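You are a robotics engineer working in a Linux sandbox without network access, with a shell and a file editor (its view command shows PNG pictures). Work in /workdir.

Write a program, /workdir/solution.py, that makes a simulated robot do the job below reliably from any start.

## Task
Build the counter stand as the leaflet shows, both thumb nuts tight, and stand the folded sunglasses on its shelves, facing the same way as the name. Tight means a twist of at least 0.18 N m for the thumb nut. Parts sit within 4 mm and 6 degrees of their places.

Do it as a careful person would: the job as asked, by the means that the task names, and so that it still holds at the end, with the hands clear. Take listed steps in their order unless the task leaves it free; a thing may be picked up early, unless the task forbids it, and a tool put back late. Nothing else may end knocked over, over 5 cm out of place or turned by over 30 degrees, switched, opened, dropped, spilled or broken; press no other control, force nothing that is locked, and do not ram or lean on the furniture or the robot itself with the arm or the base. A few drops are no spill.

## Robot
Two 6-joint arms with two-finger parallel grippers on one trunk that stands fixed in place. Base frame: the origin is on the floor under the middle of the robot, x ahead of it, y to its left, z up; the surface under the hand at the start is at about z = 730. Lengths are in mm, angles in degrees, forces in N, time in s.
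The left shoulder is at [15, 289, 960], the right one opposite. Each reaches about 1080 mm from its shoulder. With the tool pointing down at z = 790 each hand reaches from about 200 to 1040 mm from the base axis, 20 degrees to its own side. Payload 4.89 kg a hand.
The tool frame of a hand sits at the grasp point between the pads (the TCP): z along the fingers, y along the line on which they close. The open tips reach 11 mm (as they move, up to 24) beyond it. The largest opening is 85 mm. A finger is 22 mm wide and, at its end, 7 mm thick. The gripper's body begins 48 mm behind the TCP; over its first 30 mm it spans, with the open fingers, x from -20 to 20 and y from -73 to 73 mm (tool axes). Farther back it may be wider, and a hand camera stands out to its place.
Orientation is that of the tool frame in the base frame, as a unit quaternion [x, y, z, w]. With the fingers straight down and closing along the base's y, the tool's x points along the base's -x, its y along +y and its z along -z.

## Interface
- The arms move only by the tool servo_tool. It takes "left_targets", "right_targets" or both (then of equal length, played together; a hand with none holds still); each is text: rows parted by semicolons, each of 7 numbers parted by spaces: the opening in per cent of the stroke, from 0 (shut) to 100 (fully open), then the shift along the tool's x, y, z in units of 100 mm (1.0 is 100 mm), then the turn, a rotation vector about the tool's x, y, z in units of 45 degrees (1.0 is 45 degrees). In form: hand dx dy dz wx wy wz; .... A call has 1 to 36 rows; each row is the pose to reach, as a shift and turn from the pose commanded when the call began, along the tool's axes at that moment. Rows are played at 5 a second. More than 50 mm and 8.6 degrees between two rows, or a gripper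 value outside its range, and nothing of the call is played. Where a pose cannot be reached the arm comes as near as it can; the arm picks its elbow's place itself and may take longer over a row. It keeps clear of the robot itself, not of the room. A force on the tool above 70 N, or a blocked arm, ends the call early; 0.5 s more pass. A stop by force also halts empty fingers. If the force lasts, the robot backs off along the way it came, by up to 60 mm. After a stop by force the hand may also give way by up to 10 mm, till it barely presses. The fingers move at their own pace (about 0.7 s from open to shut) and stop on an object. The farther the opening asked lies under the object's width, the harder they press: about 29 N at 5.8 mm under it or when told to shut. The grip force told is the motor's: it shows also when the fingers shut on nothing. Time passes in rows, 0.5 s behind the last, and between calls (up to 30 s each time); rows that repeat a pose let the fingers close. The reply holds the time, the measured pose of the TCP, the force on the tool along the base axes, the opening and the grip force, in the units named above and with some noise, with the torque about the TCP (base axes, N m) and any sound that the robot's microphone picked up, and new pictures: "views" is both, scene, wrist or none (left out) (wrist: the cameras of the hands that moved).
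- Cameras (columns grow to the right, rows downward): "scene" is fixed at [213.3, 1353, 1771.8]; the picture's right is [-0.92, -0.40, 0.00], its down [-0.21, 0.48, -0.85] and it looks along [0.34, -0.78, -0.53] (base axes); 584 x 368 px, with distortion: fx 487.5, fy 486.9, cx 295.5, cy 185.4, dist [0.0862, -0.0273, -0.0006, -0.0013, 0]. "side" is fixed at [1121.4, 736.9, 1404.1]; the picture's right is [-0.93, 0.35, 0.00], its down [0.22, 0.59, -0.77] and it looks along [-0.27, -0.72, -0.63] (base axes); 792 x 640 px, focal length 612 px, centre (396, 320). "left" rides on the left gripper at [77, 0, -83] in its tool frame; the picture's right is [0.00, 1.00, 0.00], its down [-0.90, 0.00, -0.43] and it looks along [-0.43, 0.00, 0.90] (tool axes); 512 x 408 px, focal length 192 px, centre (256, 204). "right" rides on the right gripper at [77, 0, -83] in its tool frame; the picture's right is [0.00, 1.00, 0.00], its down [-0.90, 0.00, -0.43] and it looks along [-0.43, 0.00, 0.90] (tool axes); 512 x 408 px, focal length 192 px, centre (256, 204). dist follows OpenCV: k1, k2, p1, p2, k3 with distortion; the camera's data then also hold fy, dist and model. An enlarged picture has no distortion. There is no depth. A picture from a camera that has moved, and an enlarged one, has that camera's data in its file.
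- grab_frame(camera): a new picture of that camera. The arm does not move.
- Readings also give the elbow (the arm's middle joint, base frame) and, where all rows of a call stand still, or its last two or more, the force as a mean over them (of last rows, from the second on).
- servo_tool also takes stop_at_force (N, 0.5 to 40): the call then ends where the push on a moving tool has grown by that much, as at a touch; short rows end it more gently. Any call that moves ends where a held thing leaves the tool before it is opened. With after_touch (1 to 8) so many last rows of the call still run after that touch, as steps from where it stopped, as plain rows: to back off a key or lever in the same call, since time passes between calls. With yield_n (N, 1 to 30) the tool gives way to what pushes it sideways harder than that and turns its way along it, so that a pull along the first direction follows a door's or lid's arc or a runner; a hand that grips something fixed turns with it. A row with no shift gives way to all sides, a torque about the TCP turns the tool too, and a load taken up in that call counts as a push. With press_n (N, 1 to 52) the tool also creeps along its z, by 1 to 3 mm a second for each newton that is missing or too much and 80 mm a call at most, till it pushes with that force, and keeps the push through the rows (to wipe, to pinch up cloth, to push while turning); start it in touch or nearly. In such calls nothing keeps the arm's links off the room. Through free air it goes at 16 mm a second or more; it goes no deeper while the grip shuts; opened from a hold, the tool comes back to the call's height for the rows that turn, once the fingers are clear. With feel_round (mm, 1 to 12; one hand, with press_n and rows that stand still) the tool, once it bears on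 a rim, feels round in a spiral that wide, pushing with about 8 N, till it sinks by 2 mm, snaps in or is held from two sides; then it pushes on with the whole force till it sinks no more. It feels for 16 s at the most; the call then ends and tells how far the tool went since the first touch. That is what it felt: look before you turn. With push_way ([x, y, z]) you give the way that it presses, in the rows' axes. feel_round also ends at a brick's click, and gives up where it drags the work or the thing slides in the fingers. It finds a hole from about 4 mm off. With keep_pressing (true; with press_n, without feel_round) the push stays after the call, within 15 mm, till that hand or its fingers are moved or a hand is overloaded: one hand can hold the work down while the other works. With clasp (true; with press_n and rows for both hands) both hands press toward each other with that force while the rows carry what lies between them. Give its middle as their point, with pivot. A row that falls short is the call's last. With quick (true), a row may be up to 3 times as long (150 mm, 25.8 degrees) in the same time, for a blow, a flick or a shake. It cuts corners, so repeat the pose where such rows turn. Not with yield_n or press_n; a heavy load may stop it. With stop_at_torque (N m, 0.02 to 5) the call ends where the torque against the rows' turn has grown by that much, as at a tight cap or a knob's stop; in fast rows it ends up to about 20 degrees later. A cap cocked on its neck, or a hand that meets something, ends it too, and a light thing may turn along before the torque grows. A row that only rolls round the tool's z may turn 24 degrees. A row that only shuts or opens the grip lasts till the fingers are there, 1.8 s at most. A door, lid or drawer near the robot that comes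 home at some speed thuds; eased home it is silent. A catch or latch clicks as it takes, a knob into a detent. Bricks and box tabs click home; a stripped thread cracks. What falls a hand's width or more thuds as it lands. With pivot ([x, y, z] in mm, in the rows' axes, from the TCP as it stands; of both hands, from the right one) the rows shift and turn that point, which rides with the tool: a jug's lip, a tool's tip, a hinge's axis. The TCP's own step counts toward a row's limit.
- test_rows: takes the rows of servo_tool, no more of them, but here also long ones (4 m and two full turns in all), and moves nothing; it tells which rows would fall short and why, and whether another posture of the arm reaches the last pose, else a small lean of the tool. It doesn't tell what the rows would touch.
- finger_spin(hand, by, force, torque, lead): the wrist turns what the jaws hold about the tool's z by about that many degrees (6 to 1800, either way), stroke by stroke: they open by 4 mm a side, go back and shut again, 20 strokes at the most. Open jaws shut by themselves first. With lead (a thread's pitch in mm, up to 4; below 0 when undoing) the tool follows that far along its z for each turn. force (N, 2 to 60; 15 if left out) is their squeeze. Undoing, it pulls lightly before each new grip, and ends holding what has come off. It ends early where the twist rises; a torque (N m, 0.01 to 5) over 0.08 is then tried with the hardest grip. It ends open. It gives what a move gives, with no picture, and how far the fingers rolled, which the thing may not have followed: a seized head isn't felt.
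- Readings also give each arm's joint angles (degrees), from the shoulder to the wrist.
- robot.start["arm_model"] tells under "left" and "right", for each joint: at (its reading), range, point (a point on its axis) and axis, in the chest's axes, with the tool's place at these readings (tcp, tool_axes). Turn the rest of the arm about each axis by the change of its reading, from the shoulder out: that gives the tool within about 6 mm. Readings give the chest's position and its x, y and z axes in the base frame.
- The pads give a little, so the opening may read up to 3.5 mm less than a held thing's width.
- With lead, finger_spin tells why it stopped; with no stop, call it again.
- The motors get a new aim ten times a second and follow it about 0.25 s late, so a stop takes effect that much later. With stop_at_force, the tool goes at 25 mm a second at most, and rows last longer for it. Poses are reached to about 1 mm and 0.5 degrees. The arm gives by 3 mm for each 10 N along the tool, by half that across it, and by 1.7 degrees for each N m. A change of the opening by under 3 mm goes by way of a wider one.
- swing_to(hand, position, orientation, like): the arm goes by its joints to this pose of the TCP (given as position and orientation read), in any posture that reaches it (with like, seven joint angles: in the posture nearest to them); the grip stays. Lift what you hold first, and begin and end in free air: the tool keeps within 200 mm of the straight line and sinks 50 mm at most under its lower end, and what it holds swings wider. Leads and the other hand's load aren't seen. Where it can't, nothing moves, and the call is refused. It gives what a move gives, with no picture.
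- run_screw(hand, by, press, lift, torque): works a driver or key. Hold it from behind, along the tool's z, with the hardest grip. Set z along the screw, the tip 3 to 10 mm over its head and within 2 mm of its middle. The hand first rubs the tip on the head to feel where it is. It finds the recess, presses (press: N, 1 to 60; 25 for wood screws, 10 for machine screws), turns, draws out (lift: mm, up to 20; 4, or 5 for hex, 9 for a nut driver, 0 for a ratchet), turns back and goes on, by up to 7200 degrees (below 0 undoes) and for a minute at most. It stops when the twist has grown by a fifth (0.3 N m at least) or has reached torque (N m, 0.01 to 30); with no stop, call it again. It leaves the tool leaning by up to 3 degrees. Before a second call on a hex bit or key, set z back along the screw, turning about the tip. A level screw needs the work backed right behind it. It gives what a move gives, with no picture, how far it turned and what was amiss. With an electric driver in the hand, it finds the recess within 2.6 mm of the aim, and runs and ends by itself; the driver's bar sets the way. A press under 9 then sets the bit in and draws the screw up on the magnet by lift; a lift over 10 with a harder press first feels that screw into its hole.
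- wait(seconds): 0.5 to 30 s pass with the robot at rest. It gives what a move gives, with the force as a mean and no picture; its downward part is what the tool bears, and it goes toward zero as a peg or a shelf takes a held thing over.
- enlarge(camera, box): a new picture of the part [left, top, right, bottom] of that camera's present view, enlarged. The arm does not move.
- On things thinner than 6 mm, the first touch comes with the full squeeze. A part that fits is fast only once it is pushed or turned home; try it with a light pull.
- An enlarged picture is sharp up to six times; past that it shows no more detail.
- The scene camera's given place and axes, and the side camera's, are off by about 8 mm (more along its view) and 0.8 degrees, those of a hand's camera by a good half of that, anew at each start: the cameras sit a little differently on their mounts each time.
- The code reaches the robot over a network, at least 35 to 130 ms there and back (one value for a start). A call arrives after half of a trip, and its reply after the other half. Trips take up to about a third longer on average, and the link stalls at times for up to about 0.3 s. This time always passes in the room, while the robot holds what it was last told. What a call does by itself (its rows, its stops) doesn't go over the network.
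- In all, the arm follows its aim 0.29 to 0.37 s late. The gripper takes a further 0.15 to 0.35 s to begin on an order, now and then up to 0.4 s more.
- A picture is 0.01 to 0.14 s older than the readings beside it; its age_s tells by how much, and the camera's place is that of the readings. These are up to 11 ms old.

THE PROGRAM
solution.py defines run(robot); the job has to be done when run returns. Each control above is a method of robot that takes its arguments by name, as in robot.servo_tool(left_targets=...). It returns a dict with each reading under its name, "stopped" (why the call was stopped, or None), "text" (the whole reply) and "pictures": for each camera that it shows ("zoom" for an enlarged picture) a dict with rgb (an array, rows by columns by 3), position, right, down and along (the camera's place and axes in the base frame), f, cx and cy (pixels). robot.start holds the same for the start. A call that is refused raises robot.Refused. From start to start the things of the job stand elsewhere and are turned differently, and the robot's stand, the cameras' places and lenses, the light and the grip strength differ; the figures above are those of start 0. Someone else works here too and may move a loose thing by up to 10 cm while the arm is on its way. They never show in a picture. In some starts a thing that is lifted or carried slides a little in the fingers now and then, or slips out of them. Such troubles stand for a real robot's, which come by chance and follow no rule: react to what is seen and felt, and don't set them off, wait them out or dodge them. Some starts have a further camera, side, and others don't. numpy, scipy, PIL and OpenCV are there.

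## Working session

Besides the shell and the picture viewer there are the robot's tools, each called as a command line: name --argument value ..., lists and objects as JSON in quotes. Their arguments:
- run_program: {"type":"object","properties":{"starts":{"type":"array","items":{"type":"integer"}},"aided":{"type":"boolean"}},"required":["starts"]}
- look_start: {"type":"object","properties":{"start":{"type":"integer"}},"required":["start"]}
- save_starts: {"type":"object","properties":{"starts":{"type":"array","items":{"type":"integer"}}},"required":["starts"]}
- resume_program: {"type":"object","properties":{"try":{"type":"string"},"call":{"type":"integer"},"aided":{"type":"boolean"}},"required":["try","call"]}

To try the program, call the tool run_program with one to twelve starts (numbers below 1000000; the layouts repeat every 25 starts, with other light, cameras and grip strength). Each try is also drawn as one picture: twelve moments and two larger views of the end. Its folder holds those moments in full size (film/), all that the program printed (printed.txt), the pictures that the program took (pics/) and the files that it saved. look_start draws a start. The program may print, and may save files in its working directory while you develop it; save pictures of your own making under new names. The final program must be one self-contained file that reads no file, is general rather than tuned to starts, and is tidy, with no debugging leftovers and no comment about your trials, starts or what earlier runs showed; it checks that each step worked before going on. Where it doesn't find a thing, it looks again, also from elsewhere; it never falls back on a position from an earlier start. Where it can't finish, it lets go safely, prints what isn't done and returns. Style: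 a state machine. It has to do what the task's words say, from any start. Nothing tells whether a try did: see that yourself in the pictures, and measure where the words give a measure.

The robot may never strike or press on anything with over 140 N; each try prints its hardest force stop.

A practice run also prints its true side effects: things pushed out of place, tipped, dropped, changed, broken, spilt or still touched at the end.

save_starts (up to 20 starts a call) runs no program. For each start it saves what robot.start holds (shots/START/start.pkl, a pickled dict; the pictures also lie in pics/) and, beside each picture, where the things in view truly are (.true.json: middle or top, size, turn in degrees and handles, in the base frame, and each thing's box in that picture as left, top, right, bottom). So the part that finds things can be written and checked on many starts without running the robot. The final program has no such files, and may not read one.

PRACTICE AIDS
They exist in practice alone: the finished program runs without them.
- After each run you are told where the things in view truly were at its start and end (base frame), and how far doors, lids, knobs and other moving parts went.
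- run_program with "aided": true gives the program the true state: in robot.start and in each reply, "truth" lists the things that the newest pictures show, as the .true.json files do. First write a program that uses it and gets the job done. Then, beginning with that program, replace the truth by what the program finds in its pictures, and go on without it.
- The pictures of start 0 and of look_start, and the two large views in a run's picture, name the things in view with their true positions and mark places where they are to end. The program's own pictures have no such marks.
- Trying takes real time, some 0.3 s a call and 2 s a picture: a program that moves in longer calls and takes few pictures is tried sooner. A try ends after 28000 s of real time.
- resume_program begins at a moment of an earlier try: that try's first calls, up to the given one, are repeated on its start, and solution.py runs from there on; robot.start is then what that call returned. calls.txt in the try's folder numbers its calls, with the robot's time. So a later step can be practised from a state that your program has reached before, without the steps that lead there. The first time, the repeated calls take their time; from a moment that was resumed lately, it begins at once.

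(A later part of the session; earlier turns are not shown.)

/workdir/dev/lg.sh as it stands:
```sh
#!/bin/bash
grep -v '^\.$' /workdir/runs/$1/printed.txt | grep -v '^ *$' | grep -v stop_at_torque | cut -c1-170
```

run_program --starts '[350,352,354,356,358,360,363,366]' --aided true

```text
start 350: the program ran to its end; ended at 911 s after 386 calls; force stops 0; side effects: none; picture: runs/028_start350/film.png
truly, at the start (base frame, mm): concrete foot middle [832.0, -104.0, 748.0], turned 71.0 degrees; short maple post middle [733.0, 236.0, 787.0], turned -86.0 degrees; small shelf middle [760.0, -460.0, 740.0], turned 105.0 degrees; sample sunglasses middle [639.0, -13.0, 752.0], turned -98.0 degrees; long maple post middle [740.0, 146.0, 814.0], turned -86.0 degrees; small shelf middle [949.0, -441.0, 740.0], turned -92.0 degrees; sample sunglasses middle [677.0, -167.0, 751.0], turned -90.0 degrees; grooved upright middle [808.0, 241.0, 825.0], turned -86.0 degrees; grooved upright middle [815.0, 152.0, 825.0], turned 94.0 degrees; mirror panel middle [890.0, 202.0, 801.0], turned -86.0 degrees; name board middle [1116.0, -389.0, 746.0], turned -117.0 degrees; thumb nut middle [637.0, -238.0, 738.0], turned -61.0 degrees; thumb nut middle [654.0, -422.0, 738.0], turned -154.0 degrees; white sample sunglasses right temple middle [691.0, -171.0, 756.0], turned to 87.6 degrees (shut 88.0, open 0.0); white sample sunglasses left temple middle [686.0, -163.0, 756.0], turned to 88.0 degrees (shut 88.0, open 0.0)
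truly, at the end (base frame, mm): concrete foot middle [832.0, -104.0, 748.0], turned 71.0 degrees; short maple post middle [811.0, -189.0, 789.0], turned 161.0 degrees; small shelf middle [831.0, -196.0, 817.0], turned 71.0 degrees; sample sunglasses middle [605.0, -16.0, 752.0], turned -57.0 degrees; long maple post middle [868.0, -23.0, 816.0], turned -19.0 degrees; small shelf middle [889.0, -30.0, 872.0], turned 71.0 degrees; sample sunglasses middle [677.0, -167.0, 751.0], turned -90.0 degrees; grooved upright middle [807.0, -30.0, 827.0], turned -109.0 degrees; grooved upright middle [767.0, -147.0, 827.0], turned 71.0 degrees; mirror panel middle [787.0, -88.0, 831.0], turned -109.0 degrees; name board middle [1116.0, -389.0, 746.0], turned -117.0 degrees; thumb nut middle [637.0, -238.0, 738.0], turned -61.0 degrees; thumb nut middle [654.0, -422.0, 738.0], turned -154.0 degrees
truly, parts that move: white sample sunglasses right temple turns from 88 (shut) to 0 (open) degrees: 87.6 at the start, 87.6 to 87.6 on the way, 87.6 at the end; white sample sunglasses left temple turns from 88 (shut) to 0 (open) degrees: 88 at the start, 88 to 88 on the way, 88 at the end; orange sample sunglasses left temple turns from 88 (shut) to 0 (open) degrees: 88 at the start, 88 to 88 on the way, 88 at the end; orange sample sunglasses right temple turns from 88 (shut) to 0 (open) degrees: 87.6 at the start, 87.3 to 87.6 on the way, 87.6 at the end
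                                                                                                                                                                                                                                                                                                                                                                                                                                                                                                                                                                                                                                                                                                                                                                                                                                                                                                                                                                                                                                                                                                                                                                                                                                                                                                                                                                                                                                                                                                                                                                                                                                                                                                                                                                                                                                                                                                                                                                                                                                                                                                                                                                                                                                                                        
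t=911 done 7/12 rss 212 cpu 257
430 DROP upright at [828.6  71.1 821.5]
432 mount: the upright slipped out of the hand
432 recover upright
437 search upright
609 DROP mirror at [800.2  51.8 958.8]
611 mount: the mirror slipped out of the hand
611 recover mirror
616 search mirror
672 slide mirror
717 search mirror

start 352: the program ran to its end; ended at 1329 s after 585 calls; force stops 0; side effects: none; picture: runs/028_start352/film.png
truly, at the start (base frame, mm): concrete foot middle [830.0, -75.0, 748.0], turned 107.0 degrees; short maple post middle [677.0, 256.0, 787.0], turned -66.0 degrees; small shelf middle [757.0, -516.0, 740.0], turned -43.0 degrees; sample sunglasses middle [631.0, -69.0, 752.0], turned -88.0 degrees; long maple post middle [713.0, 173.0, 814.0], turned -66.0 degrees; small shelf middle [897.0, -380.0, 740.0], turned -89.0 degrees; sample sunglasses middle [669.0, -244.0, 751.0], turned -84.0 degrees; grooved upright middle [746.0, 286.0, 825.0], turned -66.0 degrees; grooved upright middle [782.0, 203.0, 825.0], turned 114.0 degrees; mirror panel middle [836.0, 276.0, 801.0], turned -66.0 degrees; name board middle [1067.0, -334.0, 746.0], turned -157.0 degrees; thumb nut middle [816.0, -345.0, 738.0], turned 69.0 degrees; thumb nut middle [729.0, -334.0, 738.0], turned 173.0 degrees; white sample sunglasses right temple middle [684.0, -247.0, 756.0], turned to 87.6 degrees (shut 88.0, open 0.0); white sample sunglasses left temple middle [678.0, -239.0, 756.0], turned to 88.0 degrees (shut 88.0, open 0.0); orange sample sunglasses left temple middle [639.0, -65.0, 757.0], turned to 88.0 degrees (shut 88.0, open 0.0)
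truly, at the end (base frame, mm): concrete foot middle [830.0, -75.0, 748.0], turned 107.0 degrees; short maple post middle [862.0, -158.0, 789.0], turned -163.0 degrees; small shelf middle [883.0, -152.0, 817.0], turned 107.0 degrees; sample sunglasses middle [631.0, -69.0, 752.0], turned -88.0 degrees; long maple post middle [812.0, 11.0, 816.0], turned 107.0 degrees; small shelf middle [833.0, 18.0, 872.0], turned 107.0 degrees; sample sunglasses middle [669.0, -244.0, 751.0], turned -84.0 degrees; grooved upright middle [801.0, -148.0, 827.0], turned 106.0 degrees; grooved upright middle [766.0, -30.0, 827.0], turned -73.0 degrees; mirror panel middle [784.0, -88.0, 831.0], turned 106.0 degrees; name board middle [1067.0, -334.0, 746.0], turned -157.0 degrees; thumb nut middle [816.0, -345.0, 738.0], turned 69.0 degrees; thumb nut middle [729.0, -334.0, 738.0], turned 173.0 degrees
truly, parts that move: white sample sunglasses right temple turns from 88 (shut) to 0 (open) degrees: 87.6 at the start, 87.6 to 87.6 on the way, 87.6 at the end; white sample sunglasses left temple turns from 88 (shut) to 0 (open) degrees: 88 at the start, 88 to 88 on the way, 88 at the end; orange sample sunglasses left temple turns from 88 (shut) to 0 (open) degrees: 88 at the start, 88 to 88 on the way, 88 at the end; orange sample sunglasses right temple turns from 88 (shut) to 0 (open) degrees: 87.6 at the start, 87.6 to 87.6 on the way, 87.6 at the end
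                                                                                                                                                                                                                                                                                                                                                                                                                                                                                                                                                                                                                                                                                                                                                                                                                                                                                                                                                                                                                                                                                                                                                                                                                                                                                                                                                                                                                                                                                                                                                                                                                                                                                                                                                                                                                                                                                                                                                                                                                                                
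t=1329 done 7/12 rss 213 cpu 298
440 DROP upright at [754.7 188.7 829.1]
442 mount: the upright slipped out of the hand
442 recover upright
447 search upright
635 DROP mirror at [840.2 227.5 892.2]
637 mount heard: thud
637 mount: the mirror slipped out of the hand
637 recover mirror
644 search mirror
705 slide mirror
750 search mirror
804 slide mirror
846 search mirror
1204 mount: the mirror does not go into its place
1204 recover mirror
1216 mount: the mirror has shifted in the hand
1216 recover mirror
1216 put_back mirror

start 354: the program ran to its end; ended at 875 s after 380 calls; force stops 0; side effects: stand mirror was dropped, not set down; stand upright right was dropped, not set down; picture: runs/028_start354/film.png
truly, at the start (base frame, mm): concrete foot middle [882.0, -177.0, 748.0], turned -2.0 degrees; short maple post middle [767.0, 251.0, 787.0], turned -98.0 degrees; small shelf middle [783.0, -370.0, 740.0], turned -82.0 degrees; sample sunglasses middle [631.0, -112.0, 752.0], turned -88.0 degrees; long maple post middle [754.0, 162.0, 814.0], turned -98.0 degrees; small shelf middle [944.0, -425.0, 740.0], turned -109.0 degrees; sample sunglasses middle [683.0, -198.0, 751.0], turned -89.0 degrees; grooved upright middle [841.0, 241.0, 825.0], turned -98.0 degrees; grooved upright middle [829.0, 151.0, 825.0], turned 82.0 degrees; mirror panel middle [913.0, 185.0, 801.0], turned -98.0 degrees; name board middle [1100.0, -356.0, 746.0], turned 126.0 degrees; thumb nut middle [707.0, -498.0, 738.0], turned -26.0 degrees; thumb nut middle [663.0, -327.0, 738.0], turned -103.0 degrees; orange sample sunglasses left temple middle [640.0, -108.0, 757.0], turned to 88.0 degrees (shut 88.0, open 0.0); orange sample sunglasses right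 temple middle [646.0, -115.0, 757.0], turned to 87.6 degrees (shut 88.0, open 0.0); white sample sunglasses right temple middle [698.0, -202.0, 756.0], turned to 87.6 degrees (shut 88.0, open 0.0)
truly, at the end (base frame, mm): concrete foot middle [882.0, -177.0, 748.0], turned -2.0 degrees; short maple post middle [794.0, -181.0, 789.0], turned -92.0 degrees; small shelf middle [794.0, -203.0, 817.0], turned -2.0 degrees; sample sunglasses middle [631.0, -112.0, 752.0], turned -88.0 degrees; long maple post middle [970.0, -188.0, 816.0], turned -92.0 degrees; small shelf middle [969.0, -210.0, 872.0], turned -2.0 degrees; sample sunglasses middle [683.0, -198.0, 751.0], turned -89.0 degrees; grooved upright middle [822.0, -127.0, 827.0], turned -2.0 degrees; grooved upright middle [946.0, -131.0, 827.0], turned 178.0 degrees; mirror panel middle [884.0, -129.0, 831.0], turned -2.0 degrees; name board middle [1100.0, -356.0, 746.0], turned 126.0 degrees; thumb nut middle [707.0, -498.0, 738.0], turned -26.0 degrees; thumb nut middle [663.0, -327.0, 738.0], turned -103.0 degrees
truly, parts that move: orange sample sunglasses left temple turns from 88 (shut) to 0 (open) degrees: 88 at the start, 88 to 88 on the way, 88 at the end; orange sample sunglasses right temple turns from 88 (shut) to 0 (open) degrees: 87.6 at the start, 87.6 to 87.6 on the way, 87.6 at the end; white sample sunglasses right temple turns from 88 (shut) to 0 (open) degrees: 87.6 at the start, 87.6 to 87.6 on the way, 87.6 at the end; white sample sunglasses left temple turns from 88 (shut) to 0 (open) degrees: 88 at the start, 88 to 88 on the way, 88 at the end
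                                                                                                                                                                                                                                                                                                                                                                                                                                                                                                                                                                                                                                                                                                                                                                                                                                                                                                                                                                                                                                                                                                                                                                                                                                                                                                                                                                                                                                                                                                                                                                                                                                                                                                                                                                                                                                                                                                                                                                                                                                                                                                                                                                                                                                                               
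t=875 done 7/12 rss 214 cpu 217
431 DROP upright at [805.3 139.  937.9]
433 mount heard: thud
433 mount: the upright slipped out of the hand
433 recover upright
438 search upright
668 DROP mirror at [874.2 107.4 856.9]
669 mount heard: thud
669 mount: the mirror slipped out of the hand
669 recover mirror
674 search mirror

start 356: the program ran to its end; ended at 2003 s after 834 calls; force stops 0; side effects: none; picture: runs/028_start356/film.png
truly, at the start (base frame, mm): concrete foot middle [882.0, -125.0, 748.0], turned -100.0 degrees; short maple post middle [677.0, 276.0, 787.0], turned -93.0 degrees; small shelf middle [774.0, -444.0, 740.0], turned -76.0 degrees; sample sunglasses middle [724.0, 43.0, 752.0], turned -61.0 degrees; long maple post middle [673.0, 186.0, 814.0], turned -93.0 degrees; small shelf middle [897.0, -429.0, 740.0], turned -94.0 degrees; sample sunglasses middle [731.0, -262.0, 751.0], turned -97.0 degrees; grooved upright middle [752.0, 273.0, 825.0], turned -93.0 degrees; grooved upright middle [748.0, 183.0, 825.0], turned 87.0 degrees; mirror panel middle [828.0, 224.0, 801.0], turned -93.0 degrees; name board middle [1038.0, -437.0, 746.0], turned -9.0 degrees; thumb nut middle [733.0, -147.0, 738.0], turned -175.0 degrees; thumb nut middle [642.0, -173.0, 738.0], turned 157.0 degrees; white sample sunglasses left temple middle [741.0, -259.0, 756.0], turned to 88.0 degrees (shut 88.0, open 0.0); white sample sunglasses right temple middle [745.0, -268.0, 756.0], turned to 87.6 degrees (shut 88.0, open 0.0); orange sample sunglasses left temple middle [730.0, 50.0, 757.0], turned to 88.0 degrees (shut 88.0, open 0.0)
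truly, at the end (base frame, mm): concrete foot middle [882.0, -125.0, 748.0], turned -100.0 degrees; short maple post middle [890.0, -37.0, 789.0], turned -10.0 degrees; small shelf middle [837.0, -206.0, 872.0], turned -100.0 degrees; sample sunglasses middle [739.0, 54.0, 752.0], turned -40.0 degrees; long maple post middle [860.0, -210.0, 816.0], turned -100.0 degrees; small shelf middle [868.0, -33.0, 817.0], turned -100.0 degrees; sample sunglasses middle [731.0, -262.0, 751.0], turned -97.0 degrees; grooved upright middle [939.0, -71.0, 827.0], turned -100.0 degrees; grooved upright middle [918.0, -194.0, 827.0], turned 80.0 degrees; mirror panel middle [929.0, -132.0, 831.0], turned -100.0 degrees; name board middle [1038.0, -437.0, 746.0], turned -9.0 degrees; thumb nut middle [733.0, -147.0, 738.0], turned -175.0 degrees; thumb nut middle [642.0, -173.0, 738.0], turned 157.0 degrees
truly, parts that move: white sample sunglasses left temple turns from 88 (shut) to 0 (open) degrees: 88 at the start, 88 to 88 on the way, 88 at the end; white sample sunglasses right temple turns from 88 (shut) to 0 (open) degrees: 87.6 at the start, 87.6 to 87.6 on the way, 87.6 at the end; orange sample sunglasses left temple turns from 88 (shut) to 0 (open) degrees: 88 at the start, 88 to 88 on the way, 88 at the end; orange sample sunglasses right temple turns from 88 (shut) to 0 (open) degrees: 87.6 at the start, 87.6 to 87.6 on the way, 87.6 at the end
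                                                                                                                                                                                                                                                                                                                                                                                                                                                                                                                                                                                                                                                                                                                                                                                                                                                                                                                                                                                                                                                                                                                                                                                                                                                                                                                                                                                                                                                                                                                                                                                                                                                                                                                                                                                                                                                                                                                                                    
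t=2002 done 7/12 rss 226 cpu 539
403 DROP upright at [847.8   0.6 858.3]
404 mount heard: thud
404 mount: the upright slipped out of the hand
404 recover upright
407 search upright
579 put_back upright
742 DROP mirror at [902.3 -92.8 980.2]
744 mount heard: thud
744 mount: the mirror slipped out of the hand
744 recover mirror
750 search mirror
886 put_back mirror
928 search mirror
989 slide mirror
1032 search mirror
1343 mount: the mirror does not go into its place
1343 recover mirror
1357 mount: the mirror has shifted in the hand
1357 recover mirror
1357 put_back mirror
1387 put_back heard: thud
1401 search mirror

start 358: the program ran to its end; ended at 809 s after 317 calls; force stops 0; side effects: none; picture: runs/028_start358/film.png
truly, at the start (base frame, mm): concrete foot middle [848.0, -50.0, 748.0], turned -90.0 degrees; short maple post middle [738.0, 279.0, 787.0], turned -95.0 degrees; small shelf middle [778.0, -412.0, 740.0], turned 69.0 degrees; sample sunglasses middle [706.0, 23.0, 752.0], turned -79.0 degrees; long maple post middle [730.0, 189.0, 814.0], turned -95.0 degrees; small shelf middle [944.0, -342.0, 740.0], turned 66.0 degrees; sample sunglasses middle [649.0, -166.0, 751.0], turned -110.0 degrees; grooved upright middle [812.0, 273.0, 825.0], turned -95.0 degrees; grooved upright middle [805.0, 183.0, 825.0], turned 85.0 degrees; mirror panel middle [887.0, 221.0, 801.0], turned -95.0 degrees; name board middle [1031.0, -134.0, 746.0], turned 23.0 degrees; thumb nut middle [741.0, -92.0, 738.0], turned 70.0 degrees; thumb nut middle [731.0, -259.0, 738.0], turned 134.0 degrees; drilled block middle [806.0, 228.0, 743.0], turned -95.0 degrees; orange sample sunglasses left temple middle [714.0, 29.0, 757.0], turned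 to 88.0 degrees (shut 88.0, open 0.0); orange sample sunglasses right temple middle [721.0, 22.0, 757.0], turned to 87.6 degrees (shut 88.0, open 0.0)
truly, at the end (base frame, mm): concrete foot middle [848.0, -50.0, 748.0], turned -90.0 degrees; short maple post middle [841.0, 38.0, 789.0], turned -90.0 degrees; small shelf middle [819.0, 38.0, 817.0], turned -90.0 degrees; sample sunglasses middle [706.0, 23.0, 752.0], turned -79.0 degrees; long maple post middle [840.0, -139.0, 816.0], turned -90.0 degrees; small shelf middle [818.0, -141.0, 872.0], turned -90.0 degrees; sample sunglasses middle [649.0, -166.0, 751.0], turned -110.0 degrees; grooved upright middle [896.0, 12.0, 827.0], turned -90.0 degrees; grooved upright middle [850.0, -39.0, 775.0], turned -17.0 degrees; mirror panel middle [887.0, 221.0, 801.0], turned -95.0 degrees; name board middle [1031.0, -134.0, 746.0], turned 23.0 degrees; thumb nut middle [741.0, -92.0, 738.0], turned 70.0 degrees; thumb nut middle [731.0, -259.0, 738.0], turned 134.0 degrees
truly, parts that move: orange sample sunglasses left temple turns from 88 (shut) to 0 (open) degrees: 88 at the start, 88 to 88 on the way, 88 at the end; orange sample sunglasses right temple turns from 88 (shut) to 0 (open) degrees: 87.6 at the start, 87.6 to 87.6 on the way, 87.6 at the end; white sample sunglasses right temple turns from 88 (shut) to 0 (open) degrees: 87.6 at the start, 87.6 to 87.6 on the way, 87.6 at the end; white sample sunglasses left temple turns from 88 (shut) to 0 (open) degrees: 88 at the start, 88 to 88 on the way, 88 at the end
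                                                                                                                                                                                                                                                                                                                                                                                                                                                                                                                                                                                                                                                                                                                                                                                                                                                                                                                                                                                                                                                                                                                                                                                                                                                                                                                                                                                                                                                                                                                                                                                                                                                                                                                                                                                                                                                                                                                                                                                                                                                                                                                                                                                                                                                                                                                                
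t=809 done 10/12 rss 242 cpu 333
432 DROP upright at [786.8 153.2 942.1]
434 mount heard: thud
434 mount: the upright slipped out of the hand
434 recover upright
438 search upright
624 search upright
718 search upright
809 give_up upright
809 recover upright

start 360: the program ran to its end; ended at 780 s after 321 calls; force stops 0; side effects: none; picture: runs/028_start360/film.png
truly, at the start (base frame, mm): concrete foot middle [811.0, -24.0, 748.0], turned -81.0 degrees; short maple post middle [756.0, 318.0, 787.0], turned -72.0 degrees; small shelf middle [981.0, -71.0, 740.0], turned 106.0 degrees; sample sunglasses middle [669.0, 80.0, 752.0], turned -77.0 degrees; long maple post middle [785.0, 232.0, 814.0], turned -72.0 degrees; small shelf middle [881.0, -360.0, 740.0], turned 148.0 degrees; sample sunglasses middle [653.0, -101.0, 751.0], turned -75.0 degrees; grooved upright middle [828.0, 341.0, 825.0], turned -72.0 degrees; grooved upright middle [856.0, 256.0, 825.0], turned 108.0 degrees; mirror panel middle [916.0, 323.0, 801.0], turned -72.0 degrees; name board middle [1038.0, -386.0, 746.0], turned -107.0 degrees; thumb nut middle [704.0, -343.0, 738.0], turned 154.0 degrees; thumb nut middle [755.0, -263.0, 738.0], turned -9.0 degrees; white sample sunglasses right temple middle [668.0, -101.0, 756.0], turned to 87.6 degrees (shut 88.0, open 0.0); white sample sunglasses left temple middle [661.0, -95.0, 756.0], turned to 88.0 degrees (shut 88.0, open 0.0); orange sample sunglasses left temple middle [676.0, 85.0, 757.0], turned to 88.0 degrees (shut 88.0, open 0.0)
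truly, at the end (base frame, mm): concrete foot middle [811.0, -24.0, 748.0], turned -81.0 degrees; short maple post middle [791.0, 61.0, 789.0], turned -81.0 degrees; small shelf middle [794.0, -116.0, 872.0], turned -81.0 degrees; sample sunglasses middle [669.0, 80.0, 752.0], turned -77.0 degrees; long maple post middle [816.0, -112.0, 816.0], turned -81.0 degrees; small shelf middle [769.0, 58.0, 817.0], turned -81.0 degrees; sample sunglasses middle [653.0, -101.0, 751.0], turned -75.0 degrees; grooved upright middle [849.0, 44.0, 827.0], turned -81.0 degrees; grooved upright middle [837.0, -27.0, 775.0], turned -89.0 degrees; mirror panel middle [916.0, 323.0, 801.0], turned -72.0 degrees; name board middle [1038.0, -386.0, 746.0], turned -107.0 degrees; thumb nut middle [704.0, -343.0, 738.0], turned 154.0 degrees; thumb nut middle [755.0, -263.0, 738.0], turned -9.0 degrees
truly, parts that move: white sample sunglasses right temple turns from 88 (shut) to 0 (open) degrees: 87.6 at the start, 87.6 to 87.6 on the way, 87.6 at the end; white sample sunglasses left temple turns from 88 (shut) to 0 (open) degrees: 88 at the start, 88 to 88 on the way, 88 at the end; orange sample sunglasses left temple turns from 88 (shut) to 0 (open) degrees: 88 at the start, 88 to 88 on the way, 88 at the end; orange sample sunglasses right temple turns from 88 (shut) to 0 (open) degrees: 87.6 at the start, 87.6 to 87.6 on the way, 87.6 at the end
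                                                                                                                                                                                                                                                                                                                                                                                                                                                                                                                                                                                                                                                                                                                                                                                                                                                                                                                                                                                                                                                                                                                                                                                                                                                                                                                                                                                                                                                                                                                                                                                                                                                                                                                                                                                                                                                                                                                                                                                                                                                                                                                                                                                                                                                                 
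t=780 done 10/12 rss 206 cpu 277
263 mount: the shelf has shifted in the hand
263 recover shelf
523 DROP upright at [831.3 157.2 950.1]
524 mount heard: thud
524 mount: the upright slipped out of the hand
524 recover upright
530 search upright
598 search upright
687 search upright
780 give_up upright
780 recover upright

start 363: the program ran to its end; ended at 950 s after 392 calls; force stops 0; side effects: none; picture: runs/028_start363/film.png
truly, at the start (base frame, mm): concrete foot middle [852.0, -59.0, 748.0], turned -91.0 degrees; short maple post middle [767.0, 261.0, 787.0], turned -67.0 degrees; small shelf middle [748.0, -479.0, 740.0], turned -5.0 degrees; sample sunglasses middle [714.0, -53.0, 752.0], turned -86.0 degrees; long maple post middle [802.0, 179.0, 814.0], turned -67.0 degrees; small shelf middle [1050.0, -390.0, 740.0], turned -111.0 degrees; sample sunglasses middle [664.0, -154.0, 751.0], turned -103.0 degrees; grooved upright middle [836.0, 291.0, 825.0], turned -67.0 degrees; grooved upright middle [871.0, 208.0, 825.0], turned 113.0 degrees; mirror panel middle [926.0, 279.0, 801.0], turned -67.0 degrees; name board middle [1037.0, -149.0, 746.0], turned 72.0 degrees; thumb nut middle [840.0, -333.0, 738.0], turned -179.0 degrees; thumb nut middle [723.0, -366.0, 738.0], turned 132.0 degrees; drilled block middle [851.0, 248.0, 743.0], turned -67.0 degrees; orange sample sunglasses left temple middle [723.0, -49.0, 757.0], turned to 88.0 degrees (shut 88.0, open 0.0); orange sample sunglasses right temple middle [729.0, -56.0, 757.0], turned to 87.6 degrees (shut 88.0, open 0.0)
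truly, at the end (base frame, mm): concrete foot middle [852.0, -59.0, 748.0], turned -91.0 degrees; short maple post middle [847.0, 29.0, 789.0], turned -91.0 degrees; small shelf middle [825.0, 29.0, 817.0], turned -91.0 degrees; sample sunglasses middle [714.0, -53.0, 752.0], turned -86.0 degrees; long maple post middle [843.0, -147.0, 816.0], turned -1.0 degrees; small shelf middle [820.0, -147.0, 872.0], turned -91.0 degrees; sample sunglasses middle [664.0, -154.0, 751.0], turned -103.0 degrees; grooved upright middle [901.0, 2.0, 827.0], turned -91.0 degrees; grooved upright middle [899.0, -122.0, 827.0], turned 89.0 degrees; mirror panel middle [899.0, -59.0, 831.0], turned 89.0 degrees; name board middle [1037.0, -149.0, 746.0], turned 72.0 degrees; thumb nut middle [840.0, -333.0, 738.0], turned -179.0 degrees; thumb nut middle [723.0, -366.0, 738.0], turned 132.0 degrees
truly, parts that move: orange sample sunglasses left temple turns from 88 (shut) to 0 (open) degrees: 88 at the start, 88 to 88 on the way, 88 at the end; orange sample sunglasses right temple turns from 88 (shut) to 0 (open) degrees: 87.6 at the start, 87.6 to 87.6 on the way, 87.6 at the end; white sample sunglasses right temple turns from 88 (shut) to 0 (open) degrees: 87.6 at the start, 87.6 to 87.6 on the way, 87.6 at the end; white sample sunglasses left temple turns from 88 (shut) to 0 (open) degrees: 88 at the start, 88 to 88 on the way, 88 at the end
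                                                                                                                                                                                                                                                                                                                                                                                                                                                                                                                                                                                                                                                                                                                                                                                                                                                                                                                                                                                                                                                                                                                                                                                                                                                                                                                                                                                                                                                                                                                                                                                                                                                                                                                                                                                                                                                                                                                                                                                                                                                                                                                                                 
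t=950 done 7/12 rss 208 cpu 278
363 mount: the upright has shifted in the hand
363 recover upright
416 DROP upright at [834.   99.8 916.8]
417 mount heard: thud
417 mount: the upright slipped out of the hand
417 recover upright
423 search upright
644 DROP mirror at [769.4 151.9 858.5]
646 hand_over heard: thud
646 hand_over: the mirror slipped out of the hand
646 recover mirror
653 search mirror
707 slide mirror
754 search mirror

start 366: the program ran to its end; ended at 976 s after 407 calls; force stops 0; side effects: none; picture: runs/028_start366/film.png
truly, at the start (base frame, mm): concrete foot middle [822.0, 32.0, 748.0], turned -101.0 degrees; short maple post middle [756.0, 418.0, 787.0], turned -107.0 degrees; small shelf middle [1040.0, -257.0, 740.0], turned -19.0 degrees; sample sunglasses middle [658.0, 61.0, 752.0], turned -59.0 degrees; long maple post middle [730.0, 332.0, 814.0], turned -107.0 degrees; small shelf middle [824.0, -283.0, 740.0], turned -86.0 degrees; sample sunglasses middle [675.0, -116.0, 751.0], turned -77.0 degrees; grooved upright middle [828.0, 396.0, 825.0], turned -107.0 degrees; grooved upright middle [802.0, 310.0, 825.0], turned 73.0 degrees; mirror panel middle [890.0, 331.0, 801.0], turned -107.0 degrees; name board middle [1022.0, -82.0, 746.0], turned -64.0 degrees; thumb nut middle [673.0, -244.0, 738.0], turned 36.0 degrees; thumb nut middle [883.0, -437.0, 738.0], turned -110.0 degrees; drilled block middle [812.0, 354.0, 743.0], turned -107.0 degrees; orange sample sunglasses left temple middle [663.0, 69.0, 757.0], turned to 88.0 degrees (shut 88.0, open 0.0); orange sample sunglasses right temple middle [672.0, 65.0, 757.0], turned to 87.6 degrees (shut 88.0, open 0.0)
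truly, at the end (base frame, mm): concrete foot middle [822.0, 32.0, 748.0], turned -101.0 degrees; short maple post middle [833.0, 119.0, 789.0], turned -101.0 degrees; small shelf middle [775.0, -49.0, 872.0], turned -101.0 degrees; sample sunglasses middle [655.0, 52.0, 752.0], turned -49.0 degrees; long maple post middle [797.0, -53.0, 816.0], turned 169.0 degrees; small shelf middle [812.0, 124.0, 817.0], turned -101.0 degrees; sample sunglasses middle [675.0, -116.0, 751.0], turned -77.0 degrees; grooved upright middle [882.0, 83.0, 827.0], turned -101.0 degrees; grooved upright middle [857.0, -39.0, 827.0], turned 78.0 degrees; mirror panel middle [870.0, 22.0, 831.0], turned 78.0 degrees; name board middle [1022.0, -82.0, 746.0], turned -64.0 degrees; thumb nut middle [673.0, -244.0, 738.0], turned 36.0 degrees; thumb nut middle [883.0, -437.0, 738.0], turned -110.0 degrees
truly, parts that move: orange sample sunglasses left temple turns from 88 (shut) to 0 (open) degrees: 88 at the start, 88 to 88 on the way, 88 at the end; orange sample sunglasses right temple turns from 88 (shut) to 0 (open) degrees: 87.6 at the start, 87.6 to 87.6 on the way, 87.6 at the end; white sample sunglasses right temple turns from 88 (shut) to 0 (open) degrees: 87.6 at the start, 87.6 to 87.6 on the way, 87.6 at the end; white sample sunglasses left temple turns from 88 (shut) to 0 (open) degrees: 88 at the start, 88 to 88 on the way, 88 at the end
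                                                                                                                                                                                                                                                                                                                                                                                                                                                                                                                                                                                                                                                                                                                                                                                                                                                                                                                                                                                                                                                                                                                                                                                                                                                                                                                                                                                                                                                                                                                                                                                                                                                                                                                                                                                                                                                                                                                                                                                                                                                                                                                                                                                                                 
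t=976 done 7/12 rss 216 cpu 268
473 DROP upright at [ 800.3   18.4 1026.3]
475 mount heard: thud
475 mount: the upright slipped out of the hand
475 recover upright
480 search upright
680 DROP mirror at [819.4 258.8 854. ]
682 hand_over heard: thud
682 hand_over: the mirror slipped out of the hand
682 recover mirror
687 search mirror
745 slide mirror
792 search mirror
```

```bash
cd /workdir; for s in 358 360; do echo "== $s"; bash dev/lg.sh 028_start$s | awk '/slipped/{c=1} c' | grep -v 'measure \(foot\|block\)' | cut -c1-150 | head -14; done; echo "== 354"; bash dev/lg.sh 028_start354 | awk '/slipped/{c=1} c' | grep -v 'measure \(foot\|block\)\|markings' | cut -c1-150 | head -70
```

```text
== 358
mount: the upright slipped out of the hand
 434 RECOVER upright
 438 SEARCH upright
     #72 measure upright q0.10 a-0.47 s1.12 shift [ 0.3  0.9 -0. ] [-0.6  0.2 -0.1] | true [  92.6 -173.3    3.5] yaw -174 tilt 0
     #73 measure upright q0.19 a-0.21 s1.06 shift [-32.8  11.5  -0.4] [-10.3  -9.5  -1. ] | true [ 105.5 -141.     3.5] yaw -174 tilt 0
     #74 find upright q0.66 a0.84 s0.13 at [1064.4 -361.4  709.1] up [-0.9 -0.3  0.3] | true [-168.9  250.5   39.8] yaw -95 tilt 90
     #75 measure upright q0.07 a-0.54 s2.06 shift [-0.1  0.1 -0. ] [0.  0.  0.2] | true [-168.9  250.4   39.8] yaw -95 tilt 90
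     #76 find upright q0.60 a0.25 s1.72 at [592.5  97.2 738.9] up [-0.3  0.9  0.2] | true [252.4 -48.7  20.7] yaw -17 tilt 90
     #79 measure upright q0.42 a0.03 s3.46 shift [-0.   0.1  0. ] [-0.  -0.  -0.1] | true [252.5 -48.8  20.7] yaw -17 tilt 90
     #80 find upright q0.72 a0.66 s3.72 at [875.2  45.3 775.3] up [1. 0. 0.] | true [ 0.6  0.8 -0.3] yaw -90 tilt 90
     #81 measure upright q0.74 a0.64 s3.05 shift [0.5 0.5 0. ] [0.  0.  0.1] | true [ 0.1  0.3 -0.3] yaw -90 tilt 90
     #82 find upright q0.65 a0.34 s0.23 at [986.7 276.7 708.7] up [0.8 0.1 0.6] | true [ -41.7 -216.1   62.1] yaw -121 tilt 0
the upright is out of reach where it was seen
 624 SEARCH upright
== 360
mount: the upright slipped out of the hand
 524 RECOVER upright
 530 SEARCH upright
     #78 measure upright q0.10 a-0.57 s1.40 shift [-0.   2.6  0.2] [-0.6 -0.1  0. ] | true [-26.8  52.5 -52.1] yaw 172 tilt 90
     #79 measure upright q0.48 a0.24 s1.19 shift [ 3.7 40.3 -0.1] [-17.7 -12.9   3. ] | true [ 10.1  54.2 -51.8] yaw 168 tilt 90
     #80 find upright q0.93 a0.73 s1.88 at [828.5  60.8 775. ] up [-1.  0.  0.] | true [-0.7  0.7  0. ] yaw -5 tilt 90
     #81 measure upright q0.93 a0.74 s3.61 shift [-0.  -0.2 -0. ] [ 0.  0. -0.] | true [-0.7  0.9  0. ] yaw -5 tilt 90
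     #82 find upright q0.92 a0.74 s3.43 at [828.6  60.8 773.6] up [-1.  0.  0.] | true [-0.8  0.8  0.9] yaw -8 tilt 90
the upright is out of reach where it was seen
 598 SEARCH upright
     #85 measure upright q0.89 a0.71 s1.87 shift [-0.1  0.2  0. ] [ 0.   0.  -0.1] | true [-0.7  0.5  0.9] yaw -8 tilt 90
     #86 find upright q0.66 a0.79 s0.11 at [1253.9 -239.5  739. ] up [-1.  0.  0.] | true [-343.5  162.2   36. ] yaw 125 tilt 90
     #87 measure upright q0.89 a0.71 s3.52 shift [-0.2 -0.1  0. ] [ 0. -0.  0.] | true [-0.5  0.6  0.9] yaw -8 tilt 90
     #88 find upright q0.70 a0.79 s0.16 at [1095.4 -131.3  739. ] up [0. 1. 0.] | true [-332.2  154.    36. ] yaw -145 tilt 90
== 354
mount: the upright slipped out of the hand
 433 RECOVER upright
 438 SEARCH upright
     #70 measure upright q0.18 a-0.36 s1.31 shift [ 0.8  1.7 -1. ] [-1.5 -0.   0. ] | true [ -47.2 -114.6  -83.6] yaw -30 tilt 90
     #71 measure upright q0.27 a-0.20 s1.12 shift [12.9 15.8  0.5] [-12.6   9.   -0.4] | true [ -36.9 -128.3  -85.2] yaw -29 tilt 90
     #72 find upright q0.97 a0.79 s2.06 at [723.9 -32.1 739. ] up [-1.  0.  0.] | true [-0.8  0.1  0. ] yaw 0 tilt 90
     #73 measure upright q0.88 a0.80 s4.05 shift [-0.1  0.1  0. ] [-0. -0. -0.] | true [-0.7  0.   0. ] yaw 0 tilt 90
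     #74 find upright q0.89 a0.80 s4.05 at [723.7 -32.  739. ] up [-1.  0.  0.] | true [-0.7  0.   0. ] yaw 0 tilt 90
     plan upright left hand over 2.8 spot (0, 0, 90) w 18 skew 0 lean 75 cpu 2
 503 APPROACH upright
     #75 measure upright q0.96 a0.88 s0.84 shift [-0.3  0.1  0. ] [ 0.   0.  -0.1] | true [-0.4 -0.1  0. ] yaw 0 tilt 90
 538 TAKE upright
     #76 measure upright q0.97 a0.91 s0.77 shift [0.2 0.1 0. ] [ 0. -0.  0.] | true [-0.6 -0.1  0. ] yaw 0 tilt 90
     clasp w 17.9 31.8 F [-0.1  0.7 -0.2]
     plan upright left hand over 2.8 spot (0, 0, 90) w 18 skew 0 lean 75 cpu 0
 548 IDENTIFY upright
     #77 measure upright q0.80 a0.62 s1.74 shift [ 0.1 -0.3 -0.2] [ 0.1  0.4 -0. ] | true [-0.4 -0.2 -0.5] yaw -0 tilt 180
     #78 measure upright q0.80 a0.62 s1.74 shift [ 0.1 -0.3 -0.2] [ 0.1  0.4 -0. ] | true [-0.4 -0.2 -0.5] yaw -0 tilt 180
     plan upright left hand over 4.2 spot (0, 0, 90) w 18 skew 0 lean 105 cpu 0
 570 HAND_OVER upright
     #79 measure upright q0.89 a0.48 s1.45 shift [-0.   0.2  1.2] [ 0.  -0.6  0.1] | true [-0.8  0.2 -0. ] yaw -0 tilt 0
     #80 measure upright q0.91 a0.48 s1.45 shift [0.  0.3 1.7] [ 0.  -0.8  0.2] | true [-1.3  0.4 -0.1] yaw -0 tilt 0
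     clasp w 18.1 31.9 F [-0.1  0.3  0.2]
     plan upright right seat 0.2 spot (0, 0, 140) w 18 skew 0 lean 15 cpu 0
 607 MOUNT upright
     #81 measure upright q0.87 a0.74 s1.51 shift [-0.7  0.1  0.9] [-0.1  0.1  0.2] | true [ 0.3 -0.2  0.5] yaw -0 tilt 0
     #82 measure upright q0.87 a0.74 s1.51 shift [-0.8  0.1  0.9] [-0.1  0.2  0.2] | true [ 0.3 -0.2  0.5] yaw -0 tilt 0
 631 RELEASE upright
     #84 measure upright q0.94 a0.79 s1.41 shift [-0.3  0.3 -0.7] [ 0.1 -0.  -1.1] | true [-0.2  0.6  0.4] yaw 1 tilt 0
     plan mirror left seat 2.2 spot (32, 0, 124) w 4 skew 0 lean 45 cpu 0
 641 APPROACH mirror
     #85 measure mirror q0.98 a0.71 s0.71 shift [-0.   0.2 -0. ] [-2.9 -0.4 -0.2] | true [0.2 0.5 0.1] yaw 0 tilt 3
 652 TAKE mirror
     #86 measure mirror q0.95 a0.55 s0.39 shift [ 0.   0.3 -0. ] [ 0.1  0.2 -0.1] | true [0.  0.7 0.1] yaw 0 tilt 3
     clasp w 3.9 28.0 F [-0.7  0.2  0.8]
     plan mirror left seat 1.8 spot (32, 0, 124) w 4 skew 0 lean 45 cpu 0
 665 MOUNT mirror
       > - heard: thud at [-22.8 168.  122.7] -37 F [0.3 0.  0. ] tz 0.01 w 16.1 0.2 {}
mount: the mirror slipped out of the hand
 669 RECOVER mirror
 674 SEARCH mirror
     #89 measure mirror q0.10 a-0.55 s0.97 shift [-0.  -0.2 -0. ] [ 0.1 -0.2 -1. ] | true [   6.4 -240.7  -46.9] yaw 125 tilt 77
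     #90 measure mirror q0.45 a0.38 s1.13 shift [-24.3  -9.5   0.1] [ 24.1  -1.  -11.4] | true [  12.1 -265.9  -47.3] yaw 135 tilt 77
     #91 find mirror q0.58 a0.24 s2.25 at [ 960.2 -113.7  732. ] up [0. 1. 0.] | true [-7.3  2.3 22. ] yaw 175 tilt 77
     #92 measure mirror q0.45 a0.27 s4.48 shift [-3.7 -0.2  0. ] [ 0.   0.  -2.2] | true [-3.5  2.5 22. ] yaw 177 tilt 77
     #93 find mirror q0.80 a0.43 s5.27 at [ 945.9 -109.8  771.7] up [ 0.1  0.9 -0.3] | true [ 1.5 -1.7  0.9] yaw -179 tilt 77
     plan mirror left hand over 7.6 spot [50.  0. 39.] w 4 skew 40 lean 105 cpu 3
 738 APPROACH mirror
     #94 measure mirror q0.74 a0.21 s0.92 shift [-2.8  2.3  0. ] [ 0.   0.  -1.6] | true [ 4.2 -4.   0.9] yaw -177 tilt 77
     #95 find mirror q0.00 a0.00 s0.00 at [0. 0. 0.] up [0. 0. 1.] | true [919. -56. 689.] yaw 26 tilt 77
 773 TAKE mirror
     #96 measure mirror q0.63 a0.23 s0.71 shift [ 0.5 -0.1  0. ] [ 0.  -0.   0.3] | true [ 3.8 -3.9  0.9] yaw -178 tilt 77
     clasp w 14.5 32.1 F [-0.5  2.4  5.5]
     plan mirror left hand over 3.2 spot [50.  0. 39.] w 4 skew 0 lean 105 cpu 1
 786 HAND_OVER mirror
     #97 measure mirror q0.82 a0.58 s0.82 shift [-0.2  0.1  2.5] [0.1 4.5 0.1] | true [ 3.7 -0.3  2.7] yaw -180 tilt 11
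     #98 measure mirror q0.85 a0.63 s0.84 shift [-9.5  0.   6.8] [ 0.1 10.5  0. ] | true [-0.2 -0.2 -0.5] yaw -180 tilt 11
     clasp w 4.2 27.9 F [ 0.   0.7 -1.2]
     plan mirror right seat 0.3 spot (0, 0, 116) w 4 skew 0 lean 30 cpu 1
 818 MOUNT mirror
     #99 measure mirror q0.89 a0.39 s1.63 shift [ 0.6 -0.   1.4] [-0.   0.   0.1] | true [-0.3  0.6  0.7] yaw 0 tilt 0
     #100 measure mirror q0.89 a0.39 s1.63 shift [ 0.6 -0.1  1.4] [-0.   0.1  0.2] | true [-0.3  0.6  0.8] yaw 0 tilt 0
     #101 measure upright q0.74 a0.55 s0.24 shift [0. 0. 0.] [ 0.  -0.1  0. ] | true [ 0.2  0.1 -0.2] yaw -0 tilt 0
     #102 measure upright q0.80 a0.75 s0.96 shift [-0.1 -0.2 -0.1] [0.  0.2 0.7] | true [ 0.3  0.1 -0.2] yaw -1 tilt 0
 843 RELEASE mirror
     #103 measure mirror q0.83 a0.57 s0.75 shift [ 0.   0.2 -0.5] [-0.3 -0.5  0.1] | true [ 0.5 -0.3  0.3] yaw -0 tilt 0
     plan mirror right seat 0.3 spot (0, 0, 116) w 4 skew 0 lean 30 cpu 0
 852 INSPECT mirror
     #104 measure short post q0.91 a0.65 s0.39 shift [-0.2 -0.3 -0. ] [ 0.9 -0.5 -0.2] | true [ 0.7 -0.4  0.4] yaw -90 tilt 1
     #105 measure long post q0.80 a0.81 s0.93 shift [ 0.  -0.7 -0. ] [ 1.1 -0.1 -1.2] | true [-0.1 -0.3 -0.1] yaw -89 tilt 1
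```

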